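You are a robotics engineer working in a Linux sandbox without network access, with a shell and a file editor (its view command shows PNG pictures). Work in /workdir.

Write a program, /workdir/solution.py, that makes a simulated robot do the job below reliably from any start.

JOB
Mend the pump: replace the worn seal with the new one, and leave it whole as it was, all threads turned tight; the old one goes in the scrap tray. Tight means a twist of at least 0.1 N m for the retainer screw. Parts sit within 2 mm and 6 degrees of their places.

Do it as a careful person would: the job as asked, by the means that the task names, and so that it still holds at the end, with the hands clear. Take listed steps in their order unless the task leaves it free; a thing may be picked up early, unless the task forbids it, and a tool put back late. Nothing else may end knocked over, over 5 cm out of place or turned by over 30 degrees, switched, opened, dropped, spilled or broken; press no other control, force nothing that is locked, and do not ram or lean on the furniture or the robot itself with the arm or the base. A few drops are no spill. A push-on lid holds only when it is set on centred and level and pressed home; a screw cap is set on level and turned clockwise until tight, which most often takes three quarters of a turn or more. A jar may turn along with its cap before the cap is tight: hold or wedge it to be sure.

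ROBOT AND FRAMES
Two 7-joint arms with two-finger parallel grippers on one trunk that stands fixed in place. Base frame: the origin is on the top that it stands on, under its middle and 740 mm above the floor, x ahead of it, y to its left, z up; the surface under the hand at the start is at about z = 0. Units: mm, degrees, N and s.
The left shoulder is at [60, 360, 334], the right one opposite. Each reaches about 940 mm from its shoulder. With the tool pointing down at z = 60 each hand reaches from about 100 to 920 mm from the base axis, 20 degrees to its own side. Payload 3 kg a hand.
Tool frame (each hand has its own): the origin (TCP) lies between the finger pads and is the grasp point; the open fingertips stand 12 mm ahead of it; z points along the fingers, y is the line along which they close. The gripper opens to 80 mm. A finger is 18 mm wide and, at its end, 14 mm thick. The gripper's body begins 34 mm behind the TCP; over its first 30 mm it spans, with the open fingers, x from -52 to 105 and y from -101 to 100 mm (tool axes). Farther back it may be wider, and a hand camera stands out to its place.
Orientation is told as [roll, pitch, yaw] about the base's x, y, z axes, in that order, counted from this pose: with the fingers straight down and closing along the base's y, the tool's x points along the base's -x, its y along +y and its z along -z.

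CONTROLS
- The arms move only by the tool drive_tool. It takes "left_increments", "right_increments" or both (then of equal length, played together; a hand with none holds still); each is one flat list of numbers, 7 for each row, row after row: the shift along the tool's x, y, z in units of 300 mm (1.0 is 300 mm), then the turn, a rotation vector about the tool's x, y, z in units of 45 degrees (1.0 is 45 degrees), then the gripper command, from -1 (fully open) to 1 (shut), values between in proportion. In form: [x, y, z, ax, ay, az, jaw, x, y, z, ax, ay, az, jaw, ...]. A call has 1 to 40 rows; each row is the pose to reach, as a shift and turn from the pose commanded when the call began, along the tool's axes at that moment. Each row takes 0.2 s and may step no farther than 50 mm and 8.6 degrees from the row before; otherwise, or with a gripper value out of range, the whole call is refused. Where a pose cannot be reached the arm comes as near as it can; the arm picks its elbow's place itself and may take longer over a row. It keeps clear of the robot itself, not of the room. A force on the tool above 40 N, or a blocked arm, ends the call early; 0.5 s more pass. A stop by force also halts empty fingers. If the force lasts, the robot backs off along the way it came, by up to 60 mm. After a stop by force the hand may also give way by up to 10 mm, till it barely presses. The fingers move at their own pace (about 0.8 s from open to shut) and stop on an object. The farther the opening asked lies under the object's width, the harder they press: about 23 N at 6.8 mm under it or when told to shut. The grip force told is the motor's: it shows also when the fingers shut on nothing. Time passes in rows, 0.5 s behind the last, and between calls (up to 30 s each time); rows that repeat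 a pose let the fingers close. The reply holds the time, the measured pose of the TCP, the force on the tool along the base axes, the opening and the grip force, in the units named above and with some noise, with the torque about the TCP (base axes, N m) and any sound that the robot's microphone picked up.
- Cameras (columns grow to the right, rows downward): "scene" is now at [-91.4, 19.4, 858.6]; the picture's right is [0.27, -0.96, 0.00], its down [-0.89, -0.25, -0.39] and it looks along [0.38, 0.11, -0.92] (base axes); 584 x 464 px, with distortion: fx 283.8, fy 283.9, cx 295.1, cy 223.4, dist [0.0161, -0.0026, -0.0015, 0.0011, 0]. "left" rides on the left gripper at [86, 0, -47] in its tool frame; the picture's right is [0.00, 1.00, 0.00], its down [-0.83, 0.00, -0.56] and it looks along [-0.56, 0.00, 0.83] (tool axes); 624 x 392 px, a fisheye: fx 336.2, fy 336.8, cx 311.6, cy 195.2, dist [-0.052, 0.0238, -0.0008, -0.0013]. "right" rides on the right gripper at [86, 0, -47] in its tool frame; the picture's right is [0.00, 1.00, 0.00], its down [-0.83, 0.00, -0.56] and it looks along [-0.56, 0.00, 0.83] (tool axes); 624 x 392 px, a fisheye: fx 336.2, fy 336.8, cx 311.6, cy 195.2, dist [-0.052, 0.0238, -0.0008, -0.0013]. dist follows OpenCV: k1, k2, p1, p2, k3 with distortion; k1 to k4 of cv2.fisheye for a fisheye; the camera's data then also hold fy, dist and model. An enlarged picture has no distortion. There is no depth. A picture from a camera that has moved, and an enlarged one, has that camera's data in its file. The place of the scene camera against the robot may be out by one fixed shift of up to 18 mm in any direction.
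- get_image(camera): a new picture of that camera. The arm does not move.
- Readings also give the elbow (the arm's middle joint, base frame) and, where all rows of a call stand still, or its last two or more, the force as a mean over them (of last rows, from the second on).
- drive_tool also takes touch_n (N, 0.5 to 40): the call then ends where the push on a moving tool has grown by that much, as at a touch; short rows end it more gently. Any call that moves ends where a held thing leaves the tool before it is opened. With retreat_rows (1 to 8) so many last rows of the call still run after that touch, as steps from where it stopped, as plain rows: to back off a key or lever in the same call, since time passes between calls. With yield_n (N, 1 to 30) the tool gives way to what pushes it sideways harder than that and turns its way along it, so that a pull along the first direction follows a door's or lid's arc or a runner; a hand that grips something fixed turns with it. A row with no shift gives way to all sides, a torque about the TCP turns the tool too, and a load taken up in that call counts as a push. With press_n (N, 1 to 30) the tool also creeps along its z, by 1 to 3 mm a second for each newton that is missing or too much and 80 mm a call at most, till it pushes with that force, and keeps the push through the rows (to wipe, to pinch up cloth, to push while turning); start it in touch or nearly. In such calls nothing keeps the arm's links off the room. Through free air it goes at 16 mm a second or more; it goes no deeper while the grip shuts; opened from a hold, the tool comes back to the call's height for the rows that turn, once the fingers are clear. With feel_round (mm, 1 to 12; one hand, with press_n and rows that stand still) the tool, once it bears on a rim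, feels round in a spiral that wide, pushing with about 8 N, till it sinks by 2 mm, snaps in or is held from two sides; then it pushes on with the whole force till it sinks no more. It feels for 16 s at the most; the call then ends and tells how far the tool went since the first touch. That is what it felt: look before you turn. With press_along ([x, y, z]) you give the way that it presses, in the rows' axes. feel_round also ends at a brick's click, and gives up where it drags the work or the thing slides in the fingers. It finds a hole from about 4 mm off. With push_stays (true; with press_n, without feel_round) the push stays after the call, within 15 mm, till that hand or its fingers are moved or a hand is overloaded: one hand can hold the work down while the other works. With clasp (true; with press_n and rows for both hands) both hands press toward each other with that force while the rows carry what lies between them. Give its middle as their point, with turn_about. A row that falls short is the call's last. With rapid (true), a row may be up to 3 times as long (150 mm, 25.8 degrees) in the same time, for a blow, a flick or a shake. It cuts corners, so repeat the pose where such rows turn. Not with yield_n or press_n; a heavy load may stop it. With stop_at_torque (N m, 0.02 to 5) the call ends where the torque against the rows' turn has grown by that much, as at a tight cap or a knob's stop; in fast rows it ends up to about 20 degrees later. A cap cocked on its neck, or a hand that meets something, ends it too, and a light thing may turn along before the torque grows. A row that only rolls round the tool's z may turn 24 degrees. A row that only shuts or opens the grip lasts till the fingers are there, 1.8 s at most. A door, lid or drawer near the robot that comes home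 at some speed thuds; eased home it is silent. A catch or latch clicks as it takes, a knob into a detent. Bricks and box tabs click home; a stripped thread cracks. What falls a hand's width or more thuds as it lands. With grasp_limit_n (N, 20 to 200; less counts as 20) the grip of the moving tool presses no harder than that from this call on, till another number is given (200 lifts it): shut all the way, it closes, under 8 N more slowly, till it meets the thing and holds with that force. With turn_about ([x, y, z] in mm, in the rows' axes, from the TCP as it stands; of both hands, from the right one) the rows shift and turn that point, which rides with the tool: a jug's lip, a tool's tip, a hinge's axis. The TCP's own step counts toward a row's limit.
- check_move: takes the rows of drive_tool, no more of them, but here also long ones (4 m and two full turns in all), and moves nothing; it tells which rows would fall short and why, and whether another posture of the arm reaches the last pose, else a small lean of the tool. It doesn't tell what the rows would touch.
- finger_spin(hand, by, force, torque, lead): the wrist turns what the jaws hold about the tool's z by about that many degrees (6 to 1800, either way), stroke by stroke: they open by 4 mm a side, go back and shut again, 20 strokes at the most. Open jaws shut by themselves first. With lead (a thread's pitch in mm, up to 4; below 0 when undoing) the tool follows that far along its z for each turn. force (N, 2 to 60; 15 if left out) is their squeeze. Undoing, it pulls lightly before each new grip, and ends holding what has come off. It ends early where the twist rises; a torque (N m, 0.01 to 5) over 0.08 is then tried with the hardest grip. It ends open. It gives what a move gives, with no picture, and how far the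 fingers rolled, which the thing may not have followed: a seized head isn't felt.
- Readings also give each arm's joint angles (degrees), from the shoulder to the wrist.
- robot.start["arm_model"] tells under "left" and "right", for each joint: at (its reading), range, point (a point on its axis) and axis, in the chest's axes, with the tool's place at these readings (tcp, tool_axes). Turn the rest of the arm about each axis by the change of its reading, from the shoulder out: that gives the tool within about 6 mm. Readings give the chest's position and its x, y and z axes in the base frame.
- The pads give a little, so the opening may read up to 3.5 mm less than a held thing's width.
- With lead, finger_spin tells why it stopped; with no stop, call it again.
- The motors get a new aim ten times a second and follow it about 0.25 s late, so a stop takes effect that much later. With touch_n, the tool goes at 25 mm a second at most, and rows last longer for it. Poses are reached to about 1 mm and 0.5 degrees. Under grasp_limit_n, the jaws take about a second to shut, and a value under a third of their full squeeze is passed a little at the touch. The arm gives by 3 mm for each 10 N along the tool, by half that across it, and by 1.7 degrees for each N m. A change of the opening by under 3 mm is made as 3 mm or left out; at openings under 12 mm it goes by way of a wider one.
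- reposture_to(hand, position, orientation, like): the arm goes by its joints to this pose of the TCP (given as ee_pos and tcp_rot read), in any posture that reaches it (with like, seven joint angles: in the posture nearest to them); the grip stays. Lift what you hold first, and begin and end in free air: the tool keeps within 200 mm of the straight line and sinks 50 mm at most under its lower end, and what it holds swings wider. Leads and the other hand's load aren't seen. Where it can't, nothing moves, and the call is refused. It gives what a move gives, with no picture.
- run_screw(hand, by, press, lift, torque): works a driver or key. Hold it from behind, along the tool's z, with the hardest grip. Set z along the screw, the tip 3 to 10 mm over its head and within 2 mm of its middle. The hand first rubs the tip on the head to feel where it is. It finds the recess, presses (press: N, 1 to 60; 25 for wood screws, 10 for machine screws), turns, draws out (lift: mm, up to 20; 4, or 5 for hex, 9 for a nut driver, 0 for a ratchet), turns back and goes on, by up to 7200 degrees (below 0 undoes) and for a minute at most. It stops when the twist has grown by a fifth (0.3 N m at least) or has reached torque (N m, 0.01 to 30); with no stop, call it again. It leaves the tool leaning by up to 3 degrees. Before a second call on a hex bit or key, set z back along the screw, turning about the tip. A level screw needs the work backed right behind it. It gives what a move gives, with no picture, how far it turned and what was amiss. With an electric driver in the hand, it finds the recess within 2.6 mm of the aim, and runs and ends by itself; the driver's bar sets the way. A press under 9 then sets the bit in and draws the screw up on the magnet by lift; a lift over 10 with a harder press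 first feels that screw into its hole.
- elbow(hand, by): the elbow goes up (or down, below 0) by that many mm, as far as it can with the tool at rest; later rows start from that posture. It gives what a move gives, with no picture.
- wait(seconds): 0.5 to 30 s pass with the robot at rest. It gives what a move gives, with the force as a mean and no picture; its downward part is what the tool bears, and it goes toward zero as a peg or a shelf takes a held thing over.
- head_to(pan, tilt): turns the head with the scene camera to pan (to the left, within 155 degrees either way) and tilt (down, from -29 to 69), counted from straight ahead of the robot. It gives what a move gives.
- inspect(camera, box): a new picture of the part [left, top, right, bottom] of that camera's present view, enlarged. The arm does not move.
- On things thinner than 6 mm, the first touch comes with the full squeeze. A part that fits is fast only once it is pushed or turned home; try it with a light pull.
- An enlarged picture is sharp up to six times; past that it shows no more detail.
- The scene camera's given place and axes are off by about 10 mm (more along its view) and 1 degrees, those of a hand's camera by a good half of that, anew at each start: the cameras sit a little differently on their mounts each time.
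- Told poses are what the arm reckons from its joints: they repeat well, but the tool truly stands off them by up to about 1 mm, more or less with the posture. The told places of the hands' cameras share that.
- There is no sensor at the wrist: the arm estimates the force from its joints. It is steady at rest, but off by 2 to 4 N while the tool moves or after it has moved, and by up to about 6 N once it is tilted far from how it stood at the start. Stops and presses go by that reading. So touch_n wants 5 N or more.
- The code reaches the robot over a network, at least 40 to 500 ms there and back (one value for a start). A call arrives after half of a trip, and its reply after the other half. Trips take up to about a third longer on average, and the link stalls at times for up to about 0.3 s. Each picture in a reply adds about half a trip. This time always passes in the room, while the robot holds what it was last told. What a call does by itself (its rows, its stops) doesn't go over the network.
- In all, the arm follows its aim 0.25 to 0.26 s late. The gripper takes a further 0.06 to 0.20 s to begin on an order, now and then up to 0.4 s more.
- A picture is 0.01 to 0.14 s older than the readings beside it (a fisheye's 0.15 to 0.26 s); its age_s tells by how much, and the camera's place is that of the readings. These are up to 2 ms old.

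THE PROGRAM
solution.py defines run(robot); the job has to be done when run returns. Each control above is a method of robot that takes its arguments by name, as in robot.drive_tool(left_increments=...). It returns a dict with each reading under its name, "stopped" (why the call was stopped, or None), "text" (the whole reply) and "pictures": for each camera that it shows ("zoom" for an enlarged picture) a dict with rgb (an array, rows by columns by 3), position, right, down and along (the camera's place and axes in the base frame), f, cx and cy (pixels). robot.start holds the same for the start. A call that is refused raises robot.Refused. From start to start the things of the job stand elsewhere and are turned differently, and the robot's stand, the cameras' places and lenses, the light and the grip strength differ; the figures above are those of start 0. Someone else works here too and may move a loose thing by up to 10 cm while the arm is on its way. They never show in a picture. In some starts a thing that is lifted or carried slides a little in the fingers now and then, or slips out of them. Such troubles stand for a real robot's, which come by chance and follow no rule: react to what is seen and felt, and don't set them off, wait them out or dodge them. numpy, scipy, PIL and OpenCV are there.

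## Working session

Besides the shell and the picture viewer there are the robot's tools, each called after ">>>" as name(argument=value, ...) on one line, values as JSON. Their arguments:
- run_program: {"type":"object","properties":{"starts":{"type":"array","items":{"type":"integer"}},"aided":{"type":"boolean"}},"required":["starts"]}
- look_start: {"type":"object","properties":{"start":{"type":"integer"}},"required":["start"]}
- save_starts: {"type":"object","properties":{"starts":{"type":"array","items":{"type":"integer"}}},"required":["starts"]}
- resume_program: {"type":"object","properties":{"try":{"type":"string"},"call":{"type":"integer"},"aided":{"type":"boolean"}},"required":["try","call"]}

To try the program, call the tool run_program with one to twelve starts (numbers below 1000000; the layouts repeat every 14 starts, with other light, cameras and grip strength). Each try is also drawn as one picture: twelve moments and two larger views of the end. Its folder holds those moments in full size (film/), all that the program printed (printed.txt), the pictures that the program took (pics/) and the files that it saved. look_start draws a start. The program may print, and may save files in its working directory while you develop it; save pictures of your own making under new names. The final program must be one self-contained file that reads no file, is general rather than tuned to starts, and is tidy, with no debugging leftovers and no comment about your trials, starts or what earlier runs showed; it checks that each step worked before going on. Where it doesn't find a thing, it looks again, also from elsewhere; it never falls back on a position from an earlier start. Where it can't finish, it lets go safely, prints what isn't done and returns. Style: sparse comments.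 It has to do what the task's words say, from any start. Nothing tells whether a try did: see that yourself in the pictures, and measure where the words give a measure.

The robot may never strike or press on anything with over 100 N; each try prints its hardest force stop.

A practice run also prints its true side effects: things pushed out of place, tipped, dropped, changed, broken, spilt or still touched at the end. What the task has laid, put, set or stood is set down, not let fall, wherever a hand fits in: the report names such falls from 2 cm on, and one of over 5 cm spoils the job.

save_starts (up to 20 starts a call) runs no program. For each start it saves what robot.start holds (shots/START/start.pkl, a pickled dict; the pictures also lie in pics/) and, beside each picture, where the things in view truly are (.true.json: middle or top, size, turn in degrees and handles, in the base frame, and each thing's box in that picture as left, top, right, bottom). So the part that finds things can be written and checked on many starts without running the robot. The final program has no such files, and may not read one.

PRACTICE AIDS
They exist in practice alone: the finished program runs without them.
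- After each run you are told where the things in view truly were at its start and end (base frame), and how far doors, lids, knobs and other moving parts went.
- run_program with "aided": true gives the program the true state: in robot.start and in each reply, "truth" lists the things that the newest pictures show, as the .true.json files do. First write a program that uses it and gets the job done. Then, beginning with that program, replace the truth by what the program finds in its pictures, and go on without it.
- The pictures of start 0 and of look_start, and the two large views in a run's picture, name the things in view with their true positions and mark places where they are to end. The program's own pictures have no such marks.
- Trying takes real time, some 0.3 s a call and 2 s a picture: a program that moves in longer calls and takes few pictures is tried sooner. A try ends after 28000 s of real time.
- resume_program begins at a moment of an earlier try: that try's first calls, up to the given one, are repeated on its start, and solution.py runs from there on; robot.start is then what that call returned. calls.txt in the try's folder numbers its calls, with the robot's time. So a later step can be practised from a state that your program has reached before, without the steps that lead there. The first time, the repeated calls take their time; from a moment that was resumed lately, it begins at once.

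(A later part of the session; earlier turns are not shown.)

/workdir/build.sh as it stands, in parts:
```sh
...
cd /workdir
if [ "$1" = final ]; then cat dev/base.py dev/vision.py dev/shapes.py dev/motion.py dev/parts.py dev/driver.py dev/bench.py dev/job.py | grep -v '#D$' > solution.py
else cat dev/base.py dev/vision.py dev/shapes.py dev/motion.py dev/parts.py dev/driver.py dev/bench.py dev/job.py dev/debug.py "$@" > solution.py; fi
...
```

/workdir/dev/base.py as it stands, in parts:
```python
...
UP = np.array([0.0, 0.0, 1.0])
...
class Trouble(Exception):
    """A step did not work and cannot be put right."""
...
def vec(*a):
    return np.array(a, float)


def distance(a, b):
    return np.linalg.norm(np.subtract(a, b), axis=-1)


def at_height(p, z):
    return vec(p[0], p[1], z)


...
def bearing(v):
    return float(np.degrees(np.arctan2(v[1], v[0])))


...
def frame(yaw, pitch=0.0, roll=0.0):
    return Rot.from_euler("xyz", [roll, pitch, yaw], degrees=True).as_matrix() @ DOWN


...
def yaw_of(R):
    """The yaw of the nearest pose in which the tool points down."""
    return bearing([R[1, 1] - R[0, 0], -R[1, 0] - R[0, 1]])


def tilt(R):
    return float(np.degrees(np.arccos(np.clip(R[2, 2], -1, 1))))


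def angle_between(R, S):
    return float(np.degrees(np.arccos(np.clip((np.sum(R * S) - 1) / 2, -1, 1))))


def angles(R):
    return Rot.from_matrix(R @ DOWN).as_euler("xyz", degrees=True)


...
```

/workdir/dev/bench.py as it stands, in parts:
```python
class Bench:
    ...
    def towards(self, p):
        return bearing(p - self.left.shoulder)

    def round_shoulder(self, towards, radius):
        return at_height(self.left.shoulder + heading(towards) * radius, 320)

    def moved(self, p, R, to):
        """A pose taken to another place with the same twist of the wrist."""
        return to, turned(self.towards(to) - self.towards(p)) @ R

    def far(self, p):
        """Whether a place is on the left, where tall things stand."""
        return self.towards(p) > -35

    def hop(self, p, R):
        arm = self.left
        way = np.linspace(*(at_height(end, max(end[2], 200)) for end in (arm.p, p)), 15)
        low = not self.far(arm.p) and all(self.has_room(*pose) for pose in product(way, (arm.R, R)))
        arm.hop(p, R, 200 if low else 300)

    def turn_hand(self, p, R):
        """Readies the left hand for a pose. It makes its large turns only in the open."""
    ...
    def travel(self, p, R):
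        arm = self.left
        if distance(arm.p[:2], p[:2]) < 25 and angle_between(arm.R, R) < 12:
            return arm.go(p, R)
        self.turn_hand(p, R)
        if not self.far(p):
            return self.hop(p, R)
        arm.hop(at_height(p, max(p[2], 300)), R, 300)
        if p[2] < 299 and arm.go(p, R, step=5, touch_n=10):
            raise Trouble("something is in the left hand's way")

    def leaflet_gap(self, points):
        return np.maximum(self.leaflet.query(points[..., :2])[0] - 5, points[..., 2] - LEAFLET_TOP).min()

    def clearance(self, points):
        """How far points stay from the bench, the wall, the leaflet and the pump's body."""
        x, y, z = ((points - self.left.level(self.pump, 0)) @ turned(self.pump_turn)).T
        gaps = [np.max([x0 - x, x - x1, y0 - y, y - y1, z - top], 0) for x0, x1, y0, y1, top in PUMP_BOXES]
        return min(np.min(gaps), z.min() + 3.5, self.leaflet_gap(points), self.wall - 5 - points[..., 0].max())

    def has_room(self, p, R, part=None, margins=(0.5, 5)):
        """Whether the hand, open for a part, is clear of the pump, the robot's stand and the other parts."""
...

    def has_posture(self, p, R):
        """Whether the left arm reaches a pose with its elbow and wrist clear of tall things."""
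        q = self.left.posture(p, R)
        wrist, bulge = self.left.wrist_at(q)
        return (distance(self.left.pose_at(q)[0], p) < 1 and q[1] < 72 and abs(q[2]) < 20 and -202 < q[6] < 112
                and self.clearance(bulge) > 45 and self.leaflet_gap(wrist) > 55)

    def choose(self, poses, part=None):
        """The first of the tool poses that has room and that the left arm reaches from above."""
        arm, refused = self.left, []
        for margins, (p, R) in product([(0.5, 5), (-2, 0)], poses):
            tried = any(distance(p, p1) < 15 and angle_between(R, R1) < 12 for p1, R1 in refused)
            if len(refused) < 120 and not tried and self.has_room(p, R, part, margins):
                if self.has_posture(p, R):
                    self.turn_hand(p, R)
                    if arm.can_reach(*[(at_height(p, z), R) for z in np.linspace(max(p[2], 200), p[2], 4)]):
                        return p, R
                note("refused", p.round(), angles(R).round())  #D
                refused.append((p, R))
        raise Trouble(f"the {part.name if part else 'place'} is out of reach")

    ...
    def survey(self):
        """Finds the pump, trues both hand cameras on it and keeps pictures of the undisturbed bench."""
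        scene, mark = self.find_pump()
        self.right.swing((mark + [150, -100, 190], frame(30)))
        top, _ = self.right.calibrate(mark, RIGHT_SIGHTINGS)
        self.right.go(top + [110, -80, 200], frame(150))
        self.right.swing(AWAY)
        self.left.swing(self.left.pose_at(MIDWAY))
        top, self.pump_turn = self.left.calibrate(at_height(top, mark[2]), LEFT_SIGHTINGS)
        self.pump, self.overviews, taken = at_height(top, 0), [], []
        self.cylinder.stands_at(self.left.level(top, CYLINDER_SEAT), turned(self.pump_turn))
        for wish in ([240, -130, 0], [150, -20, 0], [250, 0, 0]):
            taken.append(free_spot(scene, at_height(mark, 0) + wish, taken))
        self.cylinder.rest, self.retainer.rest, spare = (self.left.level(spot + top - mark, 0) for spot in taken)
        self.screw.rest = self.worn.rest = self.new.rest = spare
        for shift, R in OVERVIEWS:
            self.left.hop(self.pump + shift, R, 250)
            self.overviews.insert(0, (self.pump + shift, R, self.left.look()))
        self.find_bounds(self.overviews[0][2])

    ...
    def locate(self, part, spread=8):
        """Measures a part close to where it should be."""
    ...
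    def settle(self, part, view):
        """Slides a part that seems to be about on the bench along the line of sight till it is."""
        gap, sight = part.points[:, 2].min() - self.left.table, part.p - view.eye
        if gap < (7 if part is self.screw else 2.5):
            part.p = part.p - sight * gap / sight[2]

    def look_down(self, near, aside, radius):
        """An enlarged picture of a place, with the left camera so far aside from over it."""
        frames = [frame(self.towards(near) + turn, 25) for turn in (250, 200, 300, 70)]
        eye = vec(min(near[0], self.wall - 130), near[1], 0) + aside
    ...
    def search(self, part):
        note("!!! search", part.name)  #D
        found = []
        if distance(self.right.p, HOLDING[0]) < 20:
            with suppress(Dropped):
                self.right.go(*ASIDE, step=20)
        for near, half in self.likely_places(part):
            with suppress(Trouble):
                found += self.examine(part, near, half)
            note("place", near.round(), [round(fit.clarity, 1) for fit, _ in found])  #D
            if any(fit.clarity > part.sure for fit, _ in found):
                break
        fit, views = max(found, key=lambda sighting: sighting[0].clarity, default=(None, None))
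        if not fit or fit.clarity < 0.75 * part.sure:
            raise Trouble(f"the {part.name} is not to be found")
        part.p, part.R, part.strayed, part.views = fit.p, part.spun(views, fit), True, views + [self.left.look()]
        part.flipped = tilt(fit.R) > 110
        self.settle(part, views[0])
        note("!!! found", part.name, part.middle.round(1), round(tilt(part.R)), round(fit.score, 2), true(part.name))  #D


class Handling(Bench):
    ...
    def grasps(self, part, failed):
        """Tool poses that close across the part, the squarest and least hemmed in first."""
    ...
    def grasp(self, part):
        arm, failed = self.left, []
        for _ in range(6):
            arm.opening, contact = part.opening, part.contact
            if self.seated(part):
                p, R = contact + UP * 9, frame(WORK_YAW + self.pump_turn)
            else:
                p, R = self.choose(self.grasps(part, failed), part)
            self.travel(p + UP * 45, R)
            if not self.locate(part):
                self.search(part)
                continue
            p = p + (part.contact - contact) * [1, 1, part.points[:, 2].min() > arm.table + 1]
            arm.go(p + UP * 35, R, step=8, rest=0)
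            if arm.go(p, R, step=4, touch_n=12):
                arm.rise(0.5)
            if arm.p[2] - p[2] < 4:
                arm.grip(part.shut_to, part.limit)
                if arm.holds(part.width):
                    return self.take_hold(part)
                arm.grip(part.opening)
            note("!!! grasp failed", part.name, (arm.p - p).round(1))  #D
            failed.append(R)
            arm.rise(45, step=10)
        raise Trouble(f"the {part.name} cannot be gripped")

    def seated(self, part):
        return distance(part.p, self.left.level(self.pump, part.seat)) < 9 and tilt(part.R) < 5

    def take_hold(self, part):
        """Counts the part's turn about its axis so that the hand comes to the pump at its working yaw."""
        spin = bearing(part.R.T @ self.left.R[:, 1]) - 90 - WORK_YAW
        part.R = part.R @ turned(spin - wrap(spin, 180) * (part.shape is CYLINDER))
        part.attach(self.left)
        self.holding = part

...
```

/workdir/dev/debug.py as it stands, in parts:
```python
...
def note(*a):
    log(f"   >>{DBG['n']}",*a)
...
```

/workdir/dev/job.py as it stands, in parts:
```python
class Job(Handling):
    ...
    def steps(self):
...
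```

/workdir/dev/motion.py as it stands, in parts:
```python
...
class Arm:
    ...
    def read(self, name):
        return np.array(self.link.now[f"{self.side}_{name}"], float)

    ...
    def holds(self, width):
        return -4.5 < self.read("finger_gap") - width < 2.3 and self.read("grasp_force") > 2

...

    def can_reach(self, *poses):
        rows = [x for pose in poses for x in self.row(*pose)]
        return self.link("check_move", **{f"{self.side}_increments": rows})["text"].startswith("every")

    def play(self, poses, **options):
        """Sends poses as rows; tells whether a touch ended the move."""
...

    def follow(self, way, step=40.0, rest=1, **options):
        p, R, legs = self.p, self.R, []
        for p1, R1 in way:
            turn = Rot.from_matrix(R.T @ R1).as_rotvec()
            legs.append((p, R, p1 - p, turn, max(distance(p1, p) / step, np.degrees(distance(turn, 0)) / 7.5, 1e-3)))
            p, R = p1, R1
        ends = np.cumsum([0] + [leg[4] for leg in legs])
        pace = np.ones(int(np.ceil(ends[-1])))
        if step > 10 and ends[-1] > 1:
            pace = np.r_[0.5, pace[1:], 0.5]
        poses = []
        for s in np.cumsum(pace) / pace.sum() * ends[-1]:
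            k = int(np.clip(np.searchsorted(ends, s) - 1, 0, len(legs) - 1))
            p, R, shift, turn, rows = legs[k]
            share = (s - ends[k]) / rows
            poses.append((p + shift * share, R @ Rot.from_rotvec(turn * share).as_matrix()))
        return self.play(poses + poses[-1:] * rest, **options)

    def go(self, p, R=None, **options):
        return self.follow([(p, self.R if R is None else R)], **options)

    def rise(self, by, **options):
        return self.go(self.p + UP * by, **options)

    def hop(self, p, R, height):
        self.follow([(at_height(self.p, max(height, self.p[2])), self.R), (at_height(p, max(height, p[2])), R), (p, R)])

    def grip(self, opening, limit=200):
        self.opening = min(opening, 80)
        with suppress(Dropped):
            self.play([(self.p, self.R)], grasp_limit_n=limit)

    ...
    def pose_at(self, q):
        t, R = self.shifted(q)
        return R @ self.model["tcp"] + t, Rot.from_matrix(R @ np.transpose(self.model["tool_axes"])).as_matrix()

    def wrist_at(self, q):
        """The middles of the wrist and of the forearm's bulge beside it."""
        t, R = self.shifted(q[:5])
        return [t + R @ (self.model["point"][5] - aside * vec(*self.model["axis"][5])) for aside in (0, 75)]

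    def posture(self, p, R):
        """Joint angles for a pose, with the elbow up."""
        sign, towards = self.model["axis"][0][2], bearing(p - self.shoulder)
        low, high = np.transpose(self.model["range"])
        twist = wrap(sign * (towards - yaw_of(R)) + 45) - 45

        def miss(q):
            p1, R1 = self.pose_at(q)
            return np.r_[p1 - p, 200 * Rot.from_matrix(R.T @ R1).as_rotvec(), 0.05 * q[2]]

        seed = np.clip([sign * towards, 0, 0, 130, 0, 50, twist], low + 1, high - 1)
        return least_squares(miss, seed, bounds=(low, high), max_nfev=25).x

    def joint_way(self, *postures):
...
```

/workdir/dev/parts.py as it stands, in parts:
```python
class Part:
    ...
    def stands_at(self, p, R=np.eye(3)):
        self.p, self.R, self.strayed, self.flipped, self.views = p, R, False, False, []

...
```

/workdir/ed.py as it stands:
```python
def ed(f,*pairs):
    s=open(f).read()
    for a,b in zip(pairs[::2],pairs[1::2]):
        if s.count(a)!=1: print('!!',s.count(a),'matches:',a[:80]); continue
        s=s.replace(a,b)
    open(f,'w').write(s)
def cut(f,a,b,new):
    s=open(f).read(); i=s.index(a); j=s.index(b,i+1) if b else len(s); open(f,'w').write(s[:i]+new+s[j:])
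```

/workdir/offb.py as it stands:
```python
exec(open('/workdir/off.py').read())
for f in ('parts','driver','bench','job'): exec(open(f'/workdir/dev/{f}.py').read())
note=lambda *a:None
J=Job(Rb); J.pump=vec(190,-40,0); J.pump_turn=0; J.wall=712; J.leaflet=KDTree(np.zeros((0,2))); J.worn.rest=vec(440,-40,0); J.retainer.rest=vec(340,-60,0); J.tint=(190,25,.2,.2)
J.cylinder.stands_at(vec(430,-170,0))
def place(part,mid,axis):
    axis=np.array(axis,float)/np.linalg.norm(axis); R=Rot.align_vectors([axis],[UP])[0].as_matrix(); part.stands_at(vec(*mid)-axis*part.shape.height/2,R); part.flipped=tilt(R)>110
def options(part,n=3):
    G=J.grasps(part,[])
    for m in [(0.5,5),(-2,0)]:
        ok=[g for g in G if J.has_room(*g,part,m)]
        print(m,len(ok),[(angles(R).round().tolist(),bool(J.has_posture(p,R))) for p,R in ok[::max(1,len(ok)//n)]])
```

View /workdir/pics/m.png

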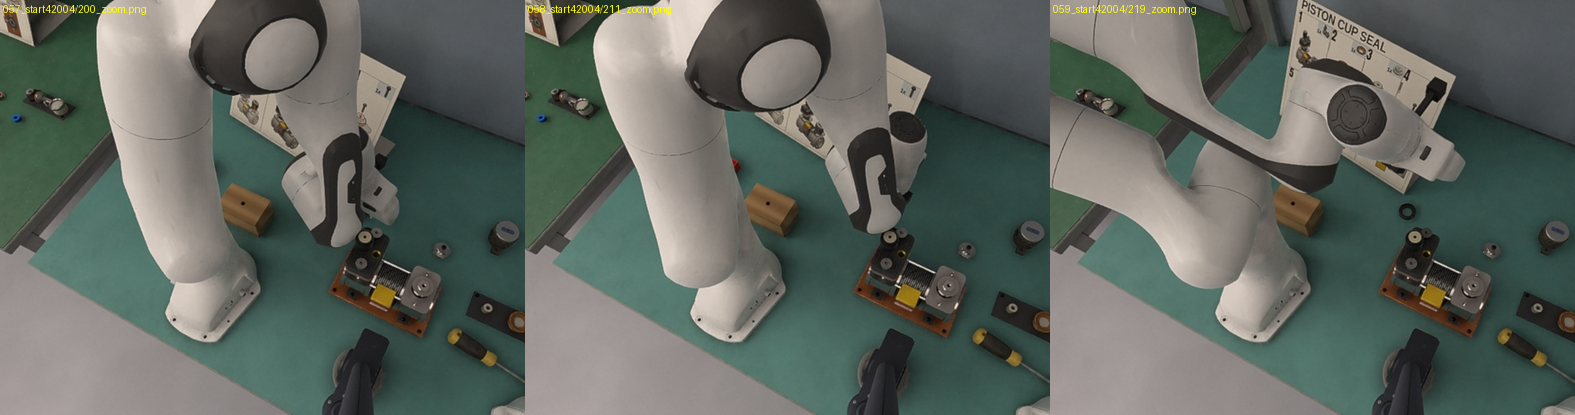

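```bash
cd /workdir && grep -h -E "leant on|forearm on|wrist on|blocked" runs/0[2-5]*/log.txt | sed -E 's/ F \[[^]]*\] Tz [^ ]* g [^ ]* [^ ]*//' | cut -c1-250 | head -20; grep -l -E "leant on" runs/0[2-5]*/log.txt; python3 - <<'E'
exec(open('offb.py').read())
A=J.left
for q in ([34.8,16.1,1.9,167.3,4.5,-12.6,-157.3],[52.9, 11.0, -15.7, 162.7, -2.1, 8.7, -60.2]):
    w,b=A.wrist_at(q); p,R=A.pose_at(q); print('actual',p,w,b,J.clearance(b),J.clearance(w))
    for z in (p[2],13):
        q1=A.posture(at_height(p,z),R); w,b=A.wrist_at(q1); print('  planned',q1,w,b,J.clearance(b))
E
```

```text
30 drive l 84.8 [483.9, -64.1, 22.7] [-0.2, 53.9, -60.0] q [50, 84, -4, 28, -7, 121, -13] {'touch_n': 6} stopped in row 34 (left hand): the arm was blocked (hand on something outside); the commanded pose is now the  ['the left upper arm leant on some
31 drive l 86.6 [483.3, -63.6, 108.8] [-0.2, 54.0, -60.0] q [50, 68, -4, 46, -8, 120, -13]   ['the left upper arm leant on something, up to 13 N', 'hardest press of base, trunk or arm so far: 44 N']
76 repos r 129.9 [581.8, -72.4, 299.2] [69.7, -0.5, 20.7] q [-11, 21, 25, 111, 62, 78, -38]  stopped (right hand): the force on the tool passed its limit at 40 N (the readings are from after the stop); t ['the right wrist leant on something, up to 10
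77 drive r 132.9 [450.9, -53.0, 343.4] [96.3, -0.2, 0.4] q [-14, -4, 29, 148, 107, 88, -55]   ['the right wrist leant on something, up to 29 N', 'hardest press of base, trunk or arm so far: 94 N']
320 repos r 586.2 [493.6, -196.5, 397.0] [78.0, 6.1, 134.9] q [54, 35, -31, 79, -22, 141, -122]  stopped (right hand): the arm was blocked (hand on something outside); the commanded pose is now the measured  ['the right wrist leant on something, up t
321 drive r 587.2 [494.0, -198.7, 395.3] [77.4, 6.5, 134.9] q [54, 34, -32, 79, -22, 140, -122]  stopped in row 2 (right hand): the arm was blocked (hand on something outside); the commanded pose is now the  ['the right wrist leant on something, up t
322 repos r 588.6 [493.8, -198.1, 392.1] [77.5, 6.3, 135.0] q [48, 33, -23, 79, -23, 142, -118]  stopped (right hand): the arm was blocked; the commanded pose is now the measured one ['the right wrist leant on something, up to 34 N', 'hardest press o
323 drive r 593.1 [444.2, -90.0, 299.8] [-0.1, -0.1, 35.2] q [60, -12, -24, 136, -6, 55, 5]   ['the right wrist leant on something, up to 6 N', 'hardest press of base, trunk or arm so far: 33 N']
157 drive l 289.2 [321.0, -59.8, 28.6] [2.0, 1.2, 155.0] q [61, 27, -2, 138, 8, 14, -154] {'touch_n': 12} stopped in row 10 (left hand): the arm was blocked (forearm on something outside); the commanded pose is now t ['the left forearm leant on somet
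166 drive l 303.6 [321.6, -59.4, 23.2] [0.4, -0.3, -174.9] q [63, 28, -4, 136, 8, 16, -123] {'touch_n': 12}  ['the left forearm leant on something, up to 30 N']
167 drive l 305.3 [320.0, -57.6, 22.5] [-0.1, -0.6, -174.8] q [63, 28, -4, 136, 8, 17, -123] {'grasp_limit_n': 25}  ['the left forearm leant on something, up to 22 N']
168 drive l 307.4 [319.3, -56.7, 30.5] [-0.2, -0.6, -174.8] q [63, 26, -4, 137, 8, 18, -122]   ['the left forearm leant on something, up to 5 N']
321 drive l 606.9 [380.3, 64.9, 47.2] [-0.3, 8.1, 125.2] q [39, 19, 4, 152, 5, 1, -197] {'touch_n': 12} stopped in row 5 (left hand): the arm was blocked (forearm on something outside); the commanded pose is now th ['the left forearm leant on somethi
322 drive l 607.9 [380.4, 64.9, 47.3] [-0.3, 8.2, 125.2] q [39, 19, 4, 152, 5, 1, -197]   ['the left forearm leant on something, up to 6 N']
323 drive l 609.6 [379.4, 65.2, 92.1] [-0.3, 8.1, 125.1] q [33, 10, 9, 154, 0, 8, -193]   ['the left forearm leant on something, up to 9 N']
328 drive l 616.7 [380.9, 64.0, 24.7] [0.1, -1.1, 149.7] q [32, 23, 8, 146, -12, 12, -159] {'touch_n': 12} stopped in row 10 (left hand): the arm was blocked; the commanded pose is now the measured one ['the left forearm leant on something, up to 15 
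371 drive l 696.0 [360.2, 49.5, 65.7] [-1.1, 1.9, 165.7] q [40, 15, 5, 150, -12, 15, -138]  stopped in row 2 (left hand): the arm was blocked; the commanded pose is now the measured one ['the left forearm leant on something, up to 13 N']
<run_path>.Trouble: stopped in row 2 (left hand): the arm was blocked; the commanded pose is now the measured one
372 drive l 700.3 [359.8, 49.7, 300.1] [-1.1, 1.9, 165.7] q [38, -19, 8, 144, 1, 54, -149]   ['the left forearm leant on something, up to 4 N']
64 drive l 98.3 [311.0, -116.5, 50.9] [-1.7, 25.2, 156.6] q [64, 28, -4, 130, -77, 15, -69] {'touch_n': 12} stopped in row 8 (left hand): the arm was blocked (forearm on something outside); the commanded pose is now th ['the left forearm leant on som
runs/022_start0/log.txt
runs/032_start1/log.txt
runs/032_start2/log.txt
runs/034_start2/log.txt
runs/035_start1/log.txt
runs/035_start3/log.txt
runs/041_start152/log.txt
actual [342.1 159.4  36.4] [241.1 224.  226.8] [201.2 160.5 227.2] 45.5192325753259 109.03470112598728
  planned [  36.    16.1   -0.   167.3    1.7  -12.6 -155.1] [243.  226.9 226.8] [200.7 165.  226.7] 49.99946024247299
  planned [  35.9   22.4   -0.   165.4    1.2  -17.  -154.7] [243.3 227.4 203.4] [200.6 165.7 203.2] 50.73156293527097
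actual [342.8 159.1  48.2] [273.4 201.3 258.1] [225.7 143.5 253.9] 28.517504652497763 86.25165373260504
  planned [ 32.3  10.7   0.  162.  -21.    9.6 -46.6] [288.5 215.6 259.1] [228.5 170.7 255.7] 55.677832111526726
  planned [ 27.9  19.5   0.  157.9 -41.4   5.4 -30.5] [310.1 227.5 224.9] [240.  201.  222.6] 85.97460489303444
```

```bash
cd /workdir && cat dev/drops.py dev/tdrop.py; python3 - <<'E'
exec(open('offb.py').read())
A=J.left
print('vertical tool: bulge clearance / q6')
for y in range(300,-181,-40):
    row=[]
    for x in range(260,481,30):
        q=A.posture(vec(x,y,13),frame(bearing(vec(x,y,0)-A.shoulder)-110)); w,b=A.wrist_at(q)
        ok=distance(A.pose_at(q)[0],vec(x,y,13))<1
        row.append(f'{J.clearance(b):4.0f}/{q[5]:3.0f}' if ok else '   -    ')
    print(f'{y:5d}',*row)
E
```

```text
# practice harness: opens the fingers during carries
H=dict(job=None,plan=None,rng=None)
PARTS=("cylinder","retainer","worn seal","new seal"); CHANCE=0.4; EDGE=0.35
_carry=Job.carry
def carry(self,part,deliver):
    H["job"]=self
    if H["rng"] is None: H["rng"]=np.random.default_rng(int(abs(self.link.robot.start["pictures"]["scene"]["position"][0]*1000)))
    r=H["rng"]; H["plan"]=None
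    if part.name in PARTS and r.random()<CHANCE:
        H["plan"]=["edge",r.uniform(2,60)] if r.random()<EDGE else ["path",r.uniform(20,1100 if part is self.worn else 280)]
    return _carry(self,part,deliver)
Job.carry=carry
_play=Arm.play
def play(self,poses,**options):
    plan=H["plan"]
    if plan and self.side=="left" and H["job"].holding and not options:
        p,R=self.p,self.R; C=H["job"].pump
        for k,(p1,R1) in enumerate(poses):
            d=distance(p,p1); r0,r1=distance(p[:2],C[:2]),distance(p1[:2],C[:2]); s=None
            if plan[0]=="edge" and (r0-plan[1])*(r1-plan[1])<0 and d>5: s=(plan[1]-r0)/(r1-r0)
            if plan[0]=="path":
                plan[1]-=d
                if plan[1]<0 and d>5: s=1
            if s is not None:
                H["plan"]=None; at=p+(p1-p)*s; v=(p1-p)/d*H["rng"].uniform(2,12)
                _play(self,poses[:k]+[(at-v*0.7,R1)]); self.opening=80
                note("!!! INJECT",plan[0],(at-C).round())
                _play(self,[(at+v*j,R1) for j in (0.3,1.3,2.3)])
                raise Dropped("injected")
            p=p1
    return _play(self,poses,**options)
Arm.play=play


# practice harness: lets the worn seal go above the tray
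_ft=Job.find_tray; _st=dict(done=False)
def find_tray_(self):
    out=_ft(self)
    if not _st["done"]:
        _st["done"]=True
        r=np.random.default_rng(int(abs(self.link.robot.start["pictures"]["scene"]["position"][0]*1000)))
        self.left.go(self.left.p+[r.uniform(0,15),r.uniform(-6,12),r.uniform(0,150)])
        self.left.grip(80); note("!!! INJECT tray"); raise Dropped("injected")
    return out
Job.find_tray=find_tray_
_steps=Job.steps
Job.steps=lambda self:_steps(self)[:6]
vertical tool: bulge clearance / q6
  300  224/  0  224/ -0  224/ -0  224/ -0  208/ -0  157/  1  125/  3  132/  7
  260  224/ -0  224/ -0  223/ -0  208/ -0  166/ -0  111/  1   96/  4  127/  7
  220  208/ -0  208/ -0  194/ -0  163/ -0  109/  0   73/  3   91/  6  122/  9
  180  179/ -0  167/ -0  144/ -0  103/ -0   60/  2   57/  4   88/  7  119/ 10
  140  133/ -0  114/ -0   80/ -0   34/  1   25/  4   56/  6   86/  9  117/ 12
  100   76/ -0   42/  0   12/  2   -6/  4   24/  6   55/  9   85/ 11  116/ 14
   60    1/  1   -7/  3   -7/  5   -5/  7   25/  9   54/ 12   84/ 14  115/ 17
   20   -7/  4   -3/  6    4/  8   10/ 10   25/ 12   55/ 14   84/ 17  114/ 19
  -20   25/  8   32/ 10   38/ 11   43/ 13   49/ 15   55/ 17   85/ 20  114/ 22
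  -60   61/ 12   67/ 13   73/ 15   78/ 17   83/ 19   88/ 21   93/ 23  115/ 25
 -100   97/ 16  103/ 17  108/ 19  108/ 20  108/ 22  110/ 24  110/ 26  119/ 29
 -140  108/ 20  108/ 21  108/ 23  108/ 24  109/ 26  110/ 28  110/ 30  120/ 33
 -180  110/ 24  110/ 25  110/ 27  110/ 28  110/ 30  110/ 32  110/ 34  121/ 37
```

```bash
cd /workdir && python3 - <<'E'
from ed import *
ed('dev/motion.py','''    def posture(self, p, R):
        """Joint angles for a pose, with the elbow up."""''','''    def posture(self, p, R, swivel=0):
        """Joint angles for a pose, with the elbow up or else with the forearm turned by `swivel`."""''',
'''            return np.r_[p1 - p, 200 * Rot.from_matrix(R.T @ R1).as_rotvec(), 0.05 * q[2]]''',
'''            spare = q[4] - swivel if swivel else q[2]
            return np.r_[p1 - p, 200 * Rot.from_matrix(R.T @ R1).as_rotvec(), 0.05 * spare]''',
'''130, 0, 50, twist]''','''130, swivel, 50, twist]''')
exec(open('offb.py').read())
A=J.left
for sw in (-35,-70,35):
  print('swivel',sw,': bulge clearance / wrist clearance / q3 / q6')
  for y in range(180,-61,-40):
    row=[]
    for x in range(270,421,30):
        q=A.posture(vec(x,y,13),frame(bearing(vec(x,y,0)-A.shoulder)-110),sw); w,b=A.wrist_at(q)
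        ok=distance(A.pose_at(q)[0],vec(x,y,13))<1
        row.append(f'{J.clearance(b):4.0f}/{J.clearance(w):3.0f}/{q[2]:3.0f}/{q[5]:3.0f}' if ok else '       -        ')
    print(f'{y:5d}',*row)
for z in (13,60,140,200): print(z,A.posture(vec(330,80,z),frame(200),-70),A.posture(vec(330,80,z),frame(200),-35),A.posture(vec(330,80,z),frame(200)))
E
```

```text
swivel -35 : bulge clearance / wrist clearance / q3 / q6
  180  174/146/-22/ -8  110/144/-11/ -6  104/141/ -4/ -2   99/139/  2/  1   94/137/  7/  4   90/135/ 11/  8
  140   87/109/-10/ -5   80/107/ -4/ -2   74/105/  1/  1   69/103/  6/  4   64/106/ 10/  7   69/133/ 14/ 10
  100   55/ 71/ -2/ -1   49/ 70/  3/  2   43/ 68/  7/  4   37/ 86/ 10/  7   44/112/ 14/ 10   72/138/ 16/ 13
   60   21/ 32/  5/  3   15/ 41/  8/  6    9/ 66/ 11/  8   21/ 92/ 14/ 11   48/117/ 17/ 13   75/143/ 19/ 16
   20   -7/ 22/ 11/  7   -7/ 46/ 13/ 10   -2/ 71/ 15/ 12   24/ 96/ 17/ 14   51/122/ 19/ 17   78/148/ 21/ 19
  -20   -7/ 26/ 15/ 12   -7/ 50/ 17/ 14    1/ 75/ 19/ 16   27/100/ 20/ 18   54/126/ 21/ 20   80/151/ 22/ 22
  -60   21/ 29/ 19/ 16   26/ 53/ 20/ 18   31/ 78/ 21/ 20   35/104/ 22/ 22   52/124/ 19/ 23   83/155/ 24/ 26
swivel -70 : bulge clearance / wrist clearance / q3 / q6
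  180  176/145/  2/  1  161/152/  1/  0  149/153/ 12/  5  143/152/ 24/ 10  137/151/ 33/ 16  127/154/ 33/ 17
  140  128/111/ -1/ -0  121/113/ 13/  5  114/113/ 23/ 10  109/116/ 32/ 15   99/135/ 32/ 17   92/159/ 35/ 20
  100   89/ 70/ 18/  7   83/ 73/ 25/ 11   77/ 95/ 31/ 15   70/117/ 33/ 17   61/135/ 31/ 17   85/157/ 31/ 19
   60   49/ 53/ 28/ 13   43/ 72/ 28/ 14   37/ 95/ 32/ 17   43/118/ 34/ 20   65/140/ 34/ 21   88/161/ 32/ 22
   20   10/ 53/ 33/ 17    3/ 72/ 31/ 17   20/ 95/ 33/ 20   40/115/ 31/ 20   64/138/ 31/ 22   89/162/ 32/ 24
  -20   -7/ 49/ 32/ 19   -4/ 71/ 32/ 20   21/ 95/ 34/ 23   41/116/ 32/ 23   72/147/ 39/ 29   88/161/ 30/ 26
  -60    9/ 45/ 30/ 21   16/ 65/ 28/ 21   21/ 88/ 28/ 23   47/122/ 37/ 29   66/140/ 32/ 28   94/168/ 36/ 32
swivel 35 : bulge clearance / wrist clearance / q3 / q6
  180   -5/ 18/ 18/ -6    7/ 81/ 11/ -6    2/ 76/  4/ -3   26/ 72/ -2/  1   59/ 68/ -7/  4   92/ 92/-11/  8
  140   -7/ 55/ 10/ -5   -7/ 49/  4/ -2   -7/ 44/ -1/  1   21/ 40/ -6/  4   53/ 63/-10/  7   85/ 92/-14/ 10
  100   -7/ 22/  2/ -1   -7/ 16/ -3/  2   -7/ 12/ -7/  4   16/ 35/-10/  7   48/ 64/-14/ 10   80/ 93/-16/ 13
   60   12/ -7/ -5/  3   19/ -7/ -8/  6   25/  8/-11/  8   30/ 37/-14/ 11   44/ 66/-17/ 13   76/ 95/-19/ 16
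   20   45/ -7/-11/  7   52/ -7/-13/ 10   58/ 11/-15/ 12   63/ 39/-17/ 14   68/ 67/-19/ 17   73/ 96/-21/ 19
  -20   79/ 17/-15/ 12   85/ 21/-17/ 14   91/ 25/-18/ 16   96/ 41/-20/ 18  101/ 70/-21/ 20  105/ 98/-23/ 23
  -60  108/ 54/-19/ 16  108/ 58/-20/ 18  108/ 61/-21/ 20  108/ 65/-22/ 22  110/ 72/-23/ 24  110/100/-24/ 26
13 [  1.5  28.1  31.5 148.5 -64.5  15.8 -66.5] [ 29.   22.6   9.2 152.6 -35.    6.1 -87.6] [  46.    21.6    0.   154.6    0.     3.8 -114. ]
60 [-16.3  22.2  51.1 152.8 -54.1  21.3 -75.3] [  4.4  15.2  33.8 155.1 -35.   14.7 -88.6] [  46.    11.6    0.   157.     0.    11.4 -114. ]
140 [110.4 -10.5 -68.7 157.6 -21.4  27.9 -98.8] [  99.5   -7.5  -56.3  158.   -13.9   26.8 -104.1] [  46.    -4.4    0.   158.3   -0.    26.1 -114. ]
200 [106.5 -29.7 -64.6 154.5 -38.4  46.2 -86.1] [ 91.6 -20.7 -48.7 155.9 -24.1  40.7 -96.5] [  46.   -14.4    0.   156.8   -0.    37.6 -114. ]
```

```bash
cd /workdir && python3 - <<'E'
from ed import *
ed('dev/motion.py','''    def posture(self, p, R, swivel=0):
        """Joint angles for a pose, with the elbow up or else with the forearm turned by `swivel`."""''','''    def posture(self, p, R):
        """Joint angles for a pose, with the elbow up."""''',
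'''            spare = q[4] - swivel if swivel else q[2]
            return np.r_[p1 - p, 200 * Rot.from_matrix(R.T @ R1).as_rotvec(), 0.05 * spare]''',
'''            return np.r_[p1 - p, 200 * Rot.from_matrix(R.T @ R1).as_rotvec(), 0.05 * q[2]]''',
'''130, swivel, 50, twist]''','''130, 0, 50, twist]''')
exec(open('offb.py').read())
A=J.left
def err(q,p,R):
    p1,R1=A.pose_at(q); return np.r_[p-p1,200*Rot.from_matrix(R@R1.T).as_rotvec()]
def follow(q,way):
    q=np.array(q,float)
    for p,R in way:
        for _ in range(2):
            e=err(q,p,R); Jc=np.array([(e-err(q+d*0.01,p,R))/0.01 for d in np.eye(7)]).T
            q=q+np.linalg.pinv(Jc)@e
    return q
def line(a,b,n=8):
    t=Rot.from_matrix(a[1].T@b[1]).as_rotvec()
    return [(a[0]+(b[0]-a[0])*k/n,a[1]@Rot.from_rotvec(t*k/n).as_matrix()) for k in range(1,n+1)]
rows=[]
for f in sorted(glob.glob('runs/0[3-5]*/log.txt')):
    prev=None
    for l in open(f):
        m=re.match(r'(\d+) (\w+) l \S+ (\[.*?\]) (\[.*?\]).* q (\[.*?\])',l)
        if not m: continue
        cur=(np.array(eval(m[3])),frame(*eval(m[4])[::-1]),np.array(eval(m[5])))
        if prev and m[2]=='drive' and prev[0][2]>190 and cur[0][2]<130 and 180-tilt(cur[1])>8: rows.append((f,m[1],prev,cur))
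        prev=cur
print(len(rows))
np.set_printoptions(precision=0)
for f,n,a,b in rows[::max(1,len(rows)//30)]:
    top=(at_height(b[0],200),b[1])
    q=follow(a[2],line(a,top)+line(top,b)); q0=A.posture(b[0],b[1])
    B=lambda q:A.wrist_at(q)[1]
    if b[0][1]<500: print(f[5:17],n,b[0],b[2],'minnorm',q-b[2],round(distance(B(q),B(b[2]))),'planned',round(distance(B(q0),B(b[2]))))
E
```

```text
62
031_start124 147 [ 201. -309.   76.] [ 41  55  42  91 -25  50 -88] minnorm [ 25. -10. -32.   1.  35.  -3. -20.] 38 planned 49
032_start12/ 253 [ 185. -179.   61.] [  72   30    4  119   -1   39 -168] minnorm [-2.  0.  2.  0. -2.  0.  1.] 5 planned 8
032_start7/l 350 [ 250. -263.   75.] [ 61  41   8 100  28  46 -51] minnorm [ 1. -1. -1. -0.  1.  1. -1.] 5 planned 10
034_start12/ 171 [ 202. -310.   74.] [ 48  50  32  92 -13  47 -94] minnorm [ 18.  -5. -21.  -0.  22.  -1. -13.] 29 planned 41
034_start3/l 81 [ 240. -117.   76.] [  69   27    2  120   -9   52 -197] minnorm [-0.  0.  0.  0.  0.  0.  0.] 1 planned 2
034_start3/l 542 [405. 435.  85.] [-39   7  11 159  85  46  12] minnorm [-2.  0.  2. -0.  0. -0.  1.] 3 planned 4
035_start3/l 105 [ 436. -175.   77.] [36 49  9 88 44 69 46] minnorm [-0.  0.  0. -0. -1. -0.  1.] 5 planned 8
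035_start3/l 328 [271. -82.  68.] [  66   32   -7  114   19   66 -169] minnorm [ 1. -0. -0.  1.  1.  0. -0.] 4 planned 6
035_start3/l 479 [453. -36.  73.] [ 48  38 -15 108  52  70  30] minnorm [-3. -1.  4.  0. -2. -1.  1.] 6 planned 10
035_start3/l 572 [442. -46.  58.] [ 60  29 -11 126 -21  25  99] minnorm [-5. -0.  4. -1. -4.  0.  3.] 11 planned 20
036_start131 109 [ 240. -214.   85.] [ 21  66  68 101 -71  82   0] minnorm [ 47. -31. -60.   5.  50. -30. -24.] 50 planned 57
036_start131 141 [ 425. -172.   76.] [ 72  44  -6  97 -54  61 -46] minnorm [-2.  0.  2. -0. -1.  1.  1.] 4 planned 5
038_start138 247 [ 202. -310.   74.] [ 52  49  27  91  -7  47 -98] minnorm [ 14.  -4. -16.   0.  16.   0. -10.] 23 planned 34
041_start142 291 [ 506. -373.  105.] [62 65 -6 59 29 30 38] minnorm [ 0. -0. -1.  0.  1.  0.  0.] 2 planned 8
041_start142 337 [ 501. -367.  105.] [63 63 -7 62 32 29 37] minnorm [-0. -0.  0.  0. -1.  0. -0.] 5 planned 12
045_start180 160 [ 202. -310.   74.] [ 52  49  27  91  -8  47 -98] minnorm [ 15.  -4. -17.   0.  18.   0. -10.] 25 planned 35
045_start194 149 [ 200. -307.   74.] [ 48  49  33  95 -21  44 -79] minnorm [ 21.  -6. -25.   0.  28.  -2. -16.] 32 planned 41
055_start841 69 [ 429. -222.   83.] [  59   47   -2   84    1   58 -183] minnorm [-1.  0.  1. -0. -1. -0.  0.] 2 planned 2
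```

```bash
cd /workdir && grep -n "\.hop(" dev/{motion,driver,bench,job}.py && python3 - <<'E'
from ed import *
ed('dev/motion.py','''    def follow(self, way, step=40.0, rest=1, **options):
        p, R, legs''','''    def steps(self, way, step):
        p, R, legs''','''            poses.append((p + shift * share, R @ Rot.from_rotvec(turn * share).as_matrix()))
        return self.play(''','''            poses.append((p + shift * share, R @ Rot.from_rotvec(turn * share).as_matrix()))
        return poses

    def follow(self, way, step=40.0, rest=1, **options):
        poses = self.steps(way, step)
        return self.play(''','''    def hop(self, p, R, height):
        self.follow([(at_height(self.p, max(height, self.p[2])), self.R), (at_height(p, max(height, p[2])), R), (p, R)])
''','''    def arch(self, p, R, height):
        """A way up, across and down."""
        return [(at_height(self.p, max(height, self.p[2])), self.R), (at_height(p, max(height, p[2])), R), (p, R)]
''','''    def can_reach(self, *poses):
        rows = [x for pose in poses for x in self.row(*pose)]''','''    def can_reach(self, way):
        rows = [x for pose in self.steps(way, 60)[-40:] for x in self.row(*pose)]''',
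'''    def posture(self, p, R):''','''    def miss(self, q, p, R):
        p1, R1 = self.pose_at(q)
        return np.r_[p1 - p, 200 * Rot.from_matrix(R.T @ R1).as_rotvec()]

    def postures_along(self, way):
        """The joint angles that the arm takes on a way: it moves its joints as little as it can."""
        q = self.q
        for pose in self.steps(way, 15):
            miss = self.miss(q, *pose)
            slopes = [100 * (self.miss(q + nudge, *pose) - miss) for nudge in np.eye(7) / 100]
            q = q - miss @ np.linalg.pinv(slopes)
            yield q

    def posture(self, p, R):''','''

        def miss(q):
            p1, R1 = self.pose_at(q)
            return np.r_[p1 - p, 200 * Rot.from_matrix(R.T @ R1).as_rotvec(), 0.05 * q[2]]

        seed''','''
        seed''','''least_squares(miss, seed, bounds''','''least_squares(lambda q: [*self.miss(q, p, R), 0.05 * q[2]], seed, bounds''')
ed('dev/bench.py','''    def hop(self, p, R):
        arm = self.left
        way = np.linspace(*(at_height(end, max(end[2], 200)) for end in (arm.p, p)), 15)
        low = not self.far(arm.p) and all(self.has_room(*pose) for pose in product(way, (arm.R, R)))
        arm.hop(p, R, 200 if low else 300)
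''','''    def way_to(self, p, R):
        arm = self.left
        line = np.linspace(*(at_height(end, max(end[2], 200)) for end in (arm.p, p)), 15)
        low = all(self.has_room(place, S) and not self.far(place) for place, S in product(line, (arm.R, R)))
        return arm.arch(p, R, 200 if low else 300)

    def hop(self, p, R):
        self.left.follow(self.way_to(p, R))
''','''        arm.hop(at_height(p, max(p[2], 300)), R, 300)
''','''        arm.follow(self.way_to(p, R)[:2])
''','''            self.left.hop(self.pump + shift, R, 250)''','''            self.left.follow(self.left.arch(self.pump + shift, R, 250))''',
'''    def has_posture(self, p, R):
        """Whether the left arm reaches a pose with its elbow and wrist clear of tall things."""
        q = self.left.posture(p, R)
        wrist, bulge = self.left.wrist_at(q)
        return (distance(self.left.pose_at(q)[0], p) < 1 and q[1] < 72 and abs(q[2]) < 20 and -202 < q[6] < 112
                and self.clearance(bulge) > 45 and self.leaflet_gap(wrist) > 55)
''','''    def wrist_gap(self, q):
        return self.clearance(np.array(self.left.wrist_at(q)))

    def has_posture(self, p, R, gap):
        """Whether the left arm reaches a pose with its elbow and wrist clear of tall things."""
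        q = self.left.posture(p, R)
        reached = distance(self.left.pose_at(q)[0], p) < 1
        return reached and q[1] < 72 and abs(q[2]) < 20 and -202 < q[6] < 112 and self.wrist_gap(q) > gap
''','''        for margins, (p, R) in product([(0.5, 5), (-2, 0)], poses):''','''        for (*margins, gap), (p, R) in product([(0.5, 5, 62), (-2, 0, 52)], poses):''',
'''                if self.has_posture(p, R):
                    self.turn_hand(p, R)
                    if arm.can_reach(*[(at_height(p, z), R) for z in np.linspace(max(p[2], 200), p[2], 4)]):
''','''                if self.has_posture(p, R, gap):
                    self.turn_hand(p, R)
                    way = self.way_to(p, R)
                    if all(self.wrist_gap(q) > gap for q in arm.postures_along(way)) and arm.can_reach(way):
''','''            part.p = part.p - sight * gap / sight[2]
''','''            part.p = part.p - sight * gap / sight[2]
            if tilt(part.face) < 6:
                part.R = Rot.from_rotvec(np.cross(part.face[:, 2], UP)).as_matrix() @ part.R
                part.p = part.p + UP * (self.left.table - part.points[:, 2].min())
''')
s=open('dev/bench.py').read()
a=s.index("            self.travel(p + UP * 45, R)\n            if not self.locate"); b=s.index('            note("!!! grasp failed"')
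s=s[:a]+'''            with suppress(Trouble):
                self.travel(p + UP * 45, R)
            if distance(arm.p, p + UP * 45) < 15:
                if not self.locate(part):
                    self.search(part)
                    continue
                p = p + (part.contact - contact) * [1, 1, part.points[:, 2].min() > arm.table + 1]
                if self.close_on(part, p, R):
                    return self.take_hold(part)
'''+s[b:]
s=s.replace('''    def seated(self, part):''','''    def close_on(self, part, p, R):
        arm = self.left
        arm.go(p + UP * 35, R, step=8, rest=0)
        if arm.go(p, R, step=4, touch_n=12):
            arm.rise(0.5)
        if arm.p[2] - p[2] < 4:
            arm.grip(part.shut_to, part.limit)
            if arm.holds(part.width):
                return True
            arm.grip(part.opening)
        return False

    def seated(self, part):''')
open('dev/bench.py','w').write(s)
E
sed -n '/def choose/,/def find_pump/p' dev/bench.py;  sed -n '/def settle/,/def look_down/p' dev/bench.py
```

```text
dev/bench.py:24:            self.hop(*self.moved(arm.p, arm.R, at_height(arm.p if self.far(arm.p) else self.pump + [130, 0, 0], 300)))
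dev/bench.py:57:        arm.hop(p, R, 200 if low else 300)
dev/bench.py:66:            self.hop(*self.moved(arm.p, arm.R, start))
dev/bench.py:76:            return self.hop(p, R)
dev/bench.py:77:        arm.hop(at_height(p, max(p[2], 300)), R, 300)
dev/bench.py:150:            self.left.hop(self.pump + shift, R, 250)
    def choose(self, poses, part=None):
        """The first of the tool poses that has room and that the left arm reaches from above."""
        arm, refused = self.left, []
        for (*margins, gap), (p, R) in product([(0.5, 5, 62), (-2, 0, 52)], poses):
            tried = any(distance(p, p1) < 15 and angle_between(R, R1) < 12 for p1, R1 in refused)
            if len(refused) < 120 and not tried and self.has_room(p, R, part, margins):
                if self.has_posture(p, R, gap):
                    self.turn_hand(p, R)
                    way = self.way_to(p, R)
                    if all(self.wrist_gap(q) > gap for q in arm.postures_along(way)) and arm.can_reach(way):
                        return p, R
                note("refused", p.round(), angles(R).round())  #D
                refused.append((p, R))
        raise Trouble(f"the {part.name if part else 'place'} is out of reach")

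    def find_pump(self):
    def settle(self, part, view):
        """Slides a part that seems to be about on the bench along the line of sight till it is."""
        gap, sight = part.points[:, 2].min() - self.left.table, part.p - view.eye
        if gap < (7 if part is self.screw else 2.5):
            part.p = part.p - sight * gap / sight[2]
            if tilt(part.face) < 6:
                part.R = Rot.from_rotvec(np.cross(part.face[:, 2], UP)).as_matrix() @ part.R
                part.p = part.p + UP * (self.left.table - part.points[:, 2].min())

    def look_down(self, near, aside, radius):
```

```bash
cd /workdir && python3 - <<'E'
from ed import *
ed('dev/bench.py','''            if tilt(part.face) < 6:
                part.R = Rot.from_rotvec(np.cross(part.face[:, 2], UP)).as_matrix() @ part.R
                part.p = part.p + UP * (self.left.table - part.points[:, 2].min())
''','','''        gap, sight = part.points''','''        if tilt(part.face) < 6 and part.middle[2] < 40:
            part.R = Rot.from_rotvec(np.cross(part.face[:, 2], UP)).as_matrix() @ part.R
        gap, sight = part.points''')
s=open('dev/bench.py').read()
a=s.index("    def choose("); b=s.index("        raise Trouble(f\"the {part.name if part")
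s=s[:a]+'''    def has_way(self, p, R):
        self.turn_hand(p, R)
        way = self.way_to(p, R)
        return all(self.wrist_gap(q) > 50 for q in self.left.postures_along(way)) and self.left.can_reach(way)

    def choose(self, poses, part=None):
        """The first of the tool poses that has room and that the left arm reaches from above."""
        for *margins, gap in (0.5, 5, 62), (-2, 0, 52):
            refused = []
            for p, R in poses:
                tried = any(distance(p, p1) < 15 and angle_between(R, R1) < 12 for p1, R1 in refused)
                if len(refused) < 180 and not tried and self.has_room(p, R, part, margins):
                    if self.has_posture(p, R, gap) and self.has_way(p, R):
                        note("chosen", p.round(), angles(R).round(), gap, len(refused))  #D
                        return p, R
                    refused.append((p, R))
'''+s[b:]
open('dev/bench.py','w').write(s)
E
python3 - <<'E'
exec(open('offb.py').read())
import time
A=J.left
class Fake(Arm):
    q=property(lambda s:s._q); p=property(lambda s:s.pose_at(s._q)[0]); R=property(lambda s:s.pose_at(s._q)[1])
    def can_reach(s,way):
        lo,hi=np.transpose(s.model['range']); return all(np.all((q>lo)&(q<hi)) for q in s.postures_along(way))
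A.__class__=Fake
def th(p,R):
    end=J.round_shoulder(J.towards(p),340) if J.far(p) else J.pump+[130,-40,230]
    A._q=A.posture(*J.moved(p,R,end)); J.n+=1
J.turn_hand=th; J.retainer.stands_at(vec(340,-60,0))
t=time.time()
for y in range(180,-21,-40):
    row=[]
    for x in (275,305,340,375,410):
        place(J.worn,(x,y,4.2),(0,0,1)); J.n=0
        try: p,R=J.choose(J.grasps(J.worn,[]),J.worn); row.append(f'{yaw_of(R):5.0f}/{180-tilt(R):2.0f}/{J.n}')
        except Trouble: row.append(f'   none /{J.n}')
    print(y,*row)
print(time.time()-t)
E
```

```text
180    40/25/14  -100/15/18  -145/15/21  -140/15/12  -135/15/1
140    -0/40/3   175/30/8   175/15/2  -145/15/1  -140/15/1
100  -155/30/1   170/30/1  -150/15/1   150/15/2   120/15/1
60  -155/30/1  -155/25/1    30/20/1   150/15/2   120/15/1
20   160/30/1   145/25/1    25/20/1   150/15/1   120/15/1
-20   155/30/1   130/25/1   125/15/1   105/15/1   120/15/1
37.800387382507324
```

```bash
cd /workdir && python3 - <<'E'
from ed import *
ed('dev/motion.py','''    def postures_along(self, way):
        """The joint angles that the arm takes on a way: it moves its joints as little as it can."""
        q = self.q
        for pose in self.steps(way, 15):''','''    def postures_along(self, q, poses):
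        """The joint angles that the arm goes through from q on: it moves its joints as little as it can."""
        for pose in poses:''','''            q = q - miss @ np.linalg.pinv(slopes)
''','''            q = np.clip(q - miss @ np.linalg.pinv(slopes), *np.transpose(self.model["range"]))
''')
ed('dev/bench.py','''        q = self.left.posture(p, R)
        reached = distance(self.left.pose_at(q)[0], p) < 1
        return reached and q[1] < 72 and abs(q[2]) < 20 and''','''        arm, top = self.left, at_height(p, max(p[2], 200))
        *_, q = arm.postures_along(arm.posture(top, R), product(np.linspace(top, p, 9), [R, R]))
        reached = distance(arm.miss(q, p, R), 0) < 1
        return reached and q[1] < 72 and abs(q[2]) < 25 and''','''        way = self.way_to(p, R)
        return all(self.wrist_gap(q) > 50 for q in self.left.postures_along(way)) and self.left.can_reach(way)''','''        arm, way = self.left, self.way_to(p, R)
        return all(self.wrist_gap(q) > 50 for q in arm.postures_along(arm.q, arm.steps(way, 15))) and arm.can_reach(way)''')
open('offc.py','w').write('''exec(open('/workdir/offb.py').read())
import time
A=J.left
class Fake(Arm):
    q=property(lambda s:s._q); p=property(lambda s:s.pose_at(s._q)[0]); R=property(lambda s:s.pose_at(s._q)[1])
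    def can_reach(s,way):
        lo,hi=np.transpose(s.model['range']); return all(np.all((q>lo)&(q<hi)) for q in s.postures_along(s.q,s.steps(way,15)))
A.__class__=Fake
def th(p,R):
    end=J.round_shoulder(J.towards(p),340) if J.far(p) else J.pump+[130,-40,230]
    A._q=A.posture(*J.moved(p,R,end)); J.n+=1
J.turn_hand=th; J.retainer.stands_at(vec(340,-60,0))
def grid(xs,ys):
  for y in ys:
    row=[]
    for x in xs:
        place(J.worn,(x,y,4.2),(0,0,1)); J.n=0; t=time.time()
        try: p,R=J.choose(J.grasps(J.worn,[]),J.worn); row.append(f'{yaw_of(R):5.0f}/{180-tilt(R):2.0f}/{J.n}/{time.time()-t:.0f}s')
        except Trouble: row.append(f'   none /{J.n}/{time.time()-t:.0f}s')
    print(y,*row)
''')
E
python3 - <<'E'
exec(open('offc.py').read())
grid((240,275,305,340,375,410),(500,350,260,220,180,140,100,20))
E
```

```text
500   -85/30/12/6s  -105/15/3/2s   -80/15/19/3s   -85/ 0/1/0s   -85/ 0/1/0s   -90/ 0/1/0s
350    30/35/7/4s  -130/30/3/5s  -170/15/4/3s  -110/15/18/3s  -110/ 0/1/0s  -110/ 0/1/0s
260   -20/25/3/4s  -135/30/12/6s  -145/15/2/2s  -130/15/22/4s  -130/ 0/1/0s  -125/ 0/1/0s
220    35/40/3/5s   -70/15/3/3s  -140/15/19/3s  -135/ 0/1/0s  -135/ 0/1/0s  -130/ 0/1/0s
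180    40/35/2/3s    40/25/10/3s  -100/15/2/3s  -145/15/1/2s  -140/15/1/2s  -135/15/1/1s
140    none /0/1s    -0/40/1/2s   175/30/1/3s   175/15/1/2s  -145/15/1/2s  -140/15/1/1s
100    none /0/1s  -155/30/1/1s   170/30/1/2s   150/15/1/1s   150/15/1/2s   120/15/1/2s
20    none /0/1s   160/30/1/1s   145/25/1/1s    25/20/1/3s   150/15/1/2s   120/15/2/1s
```

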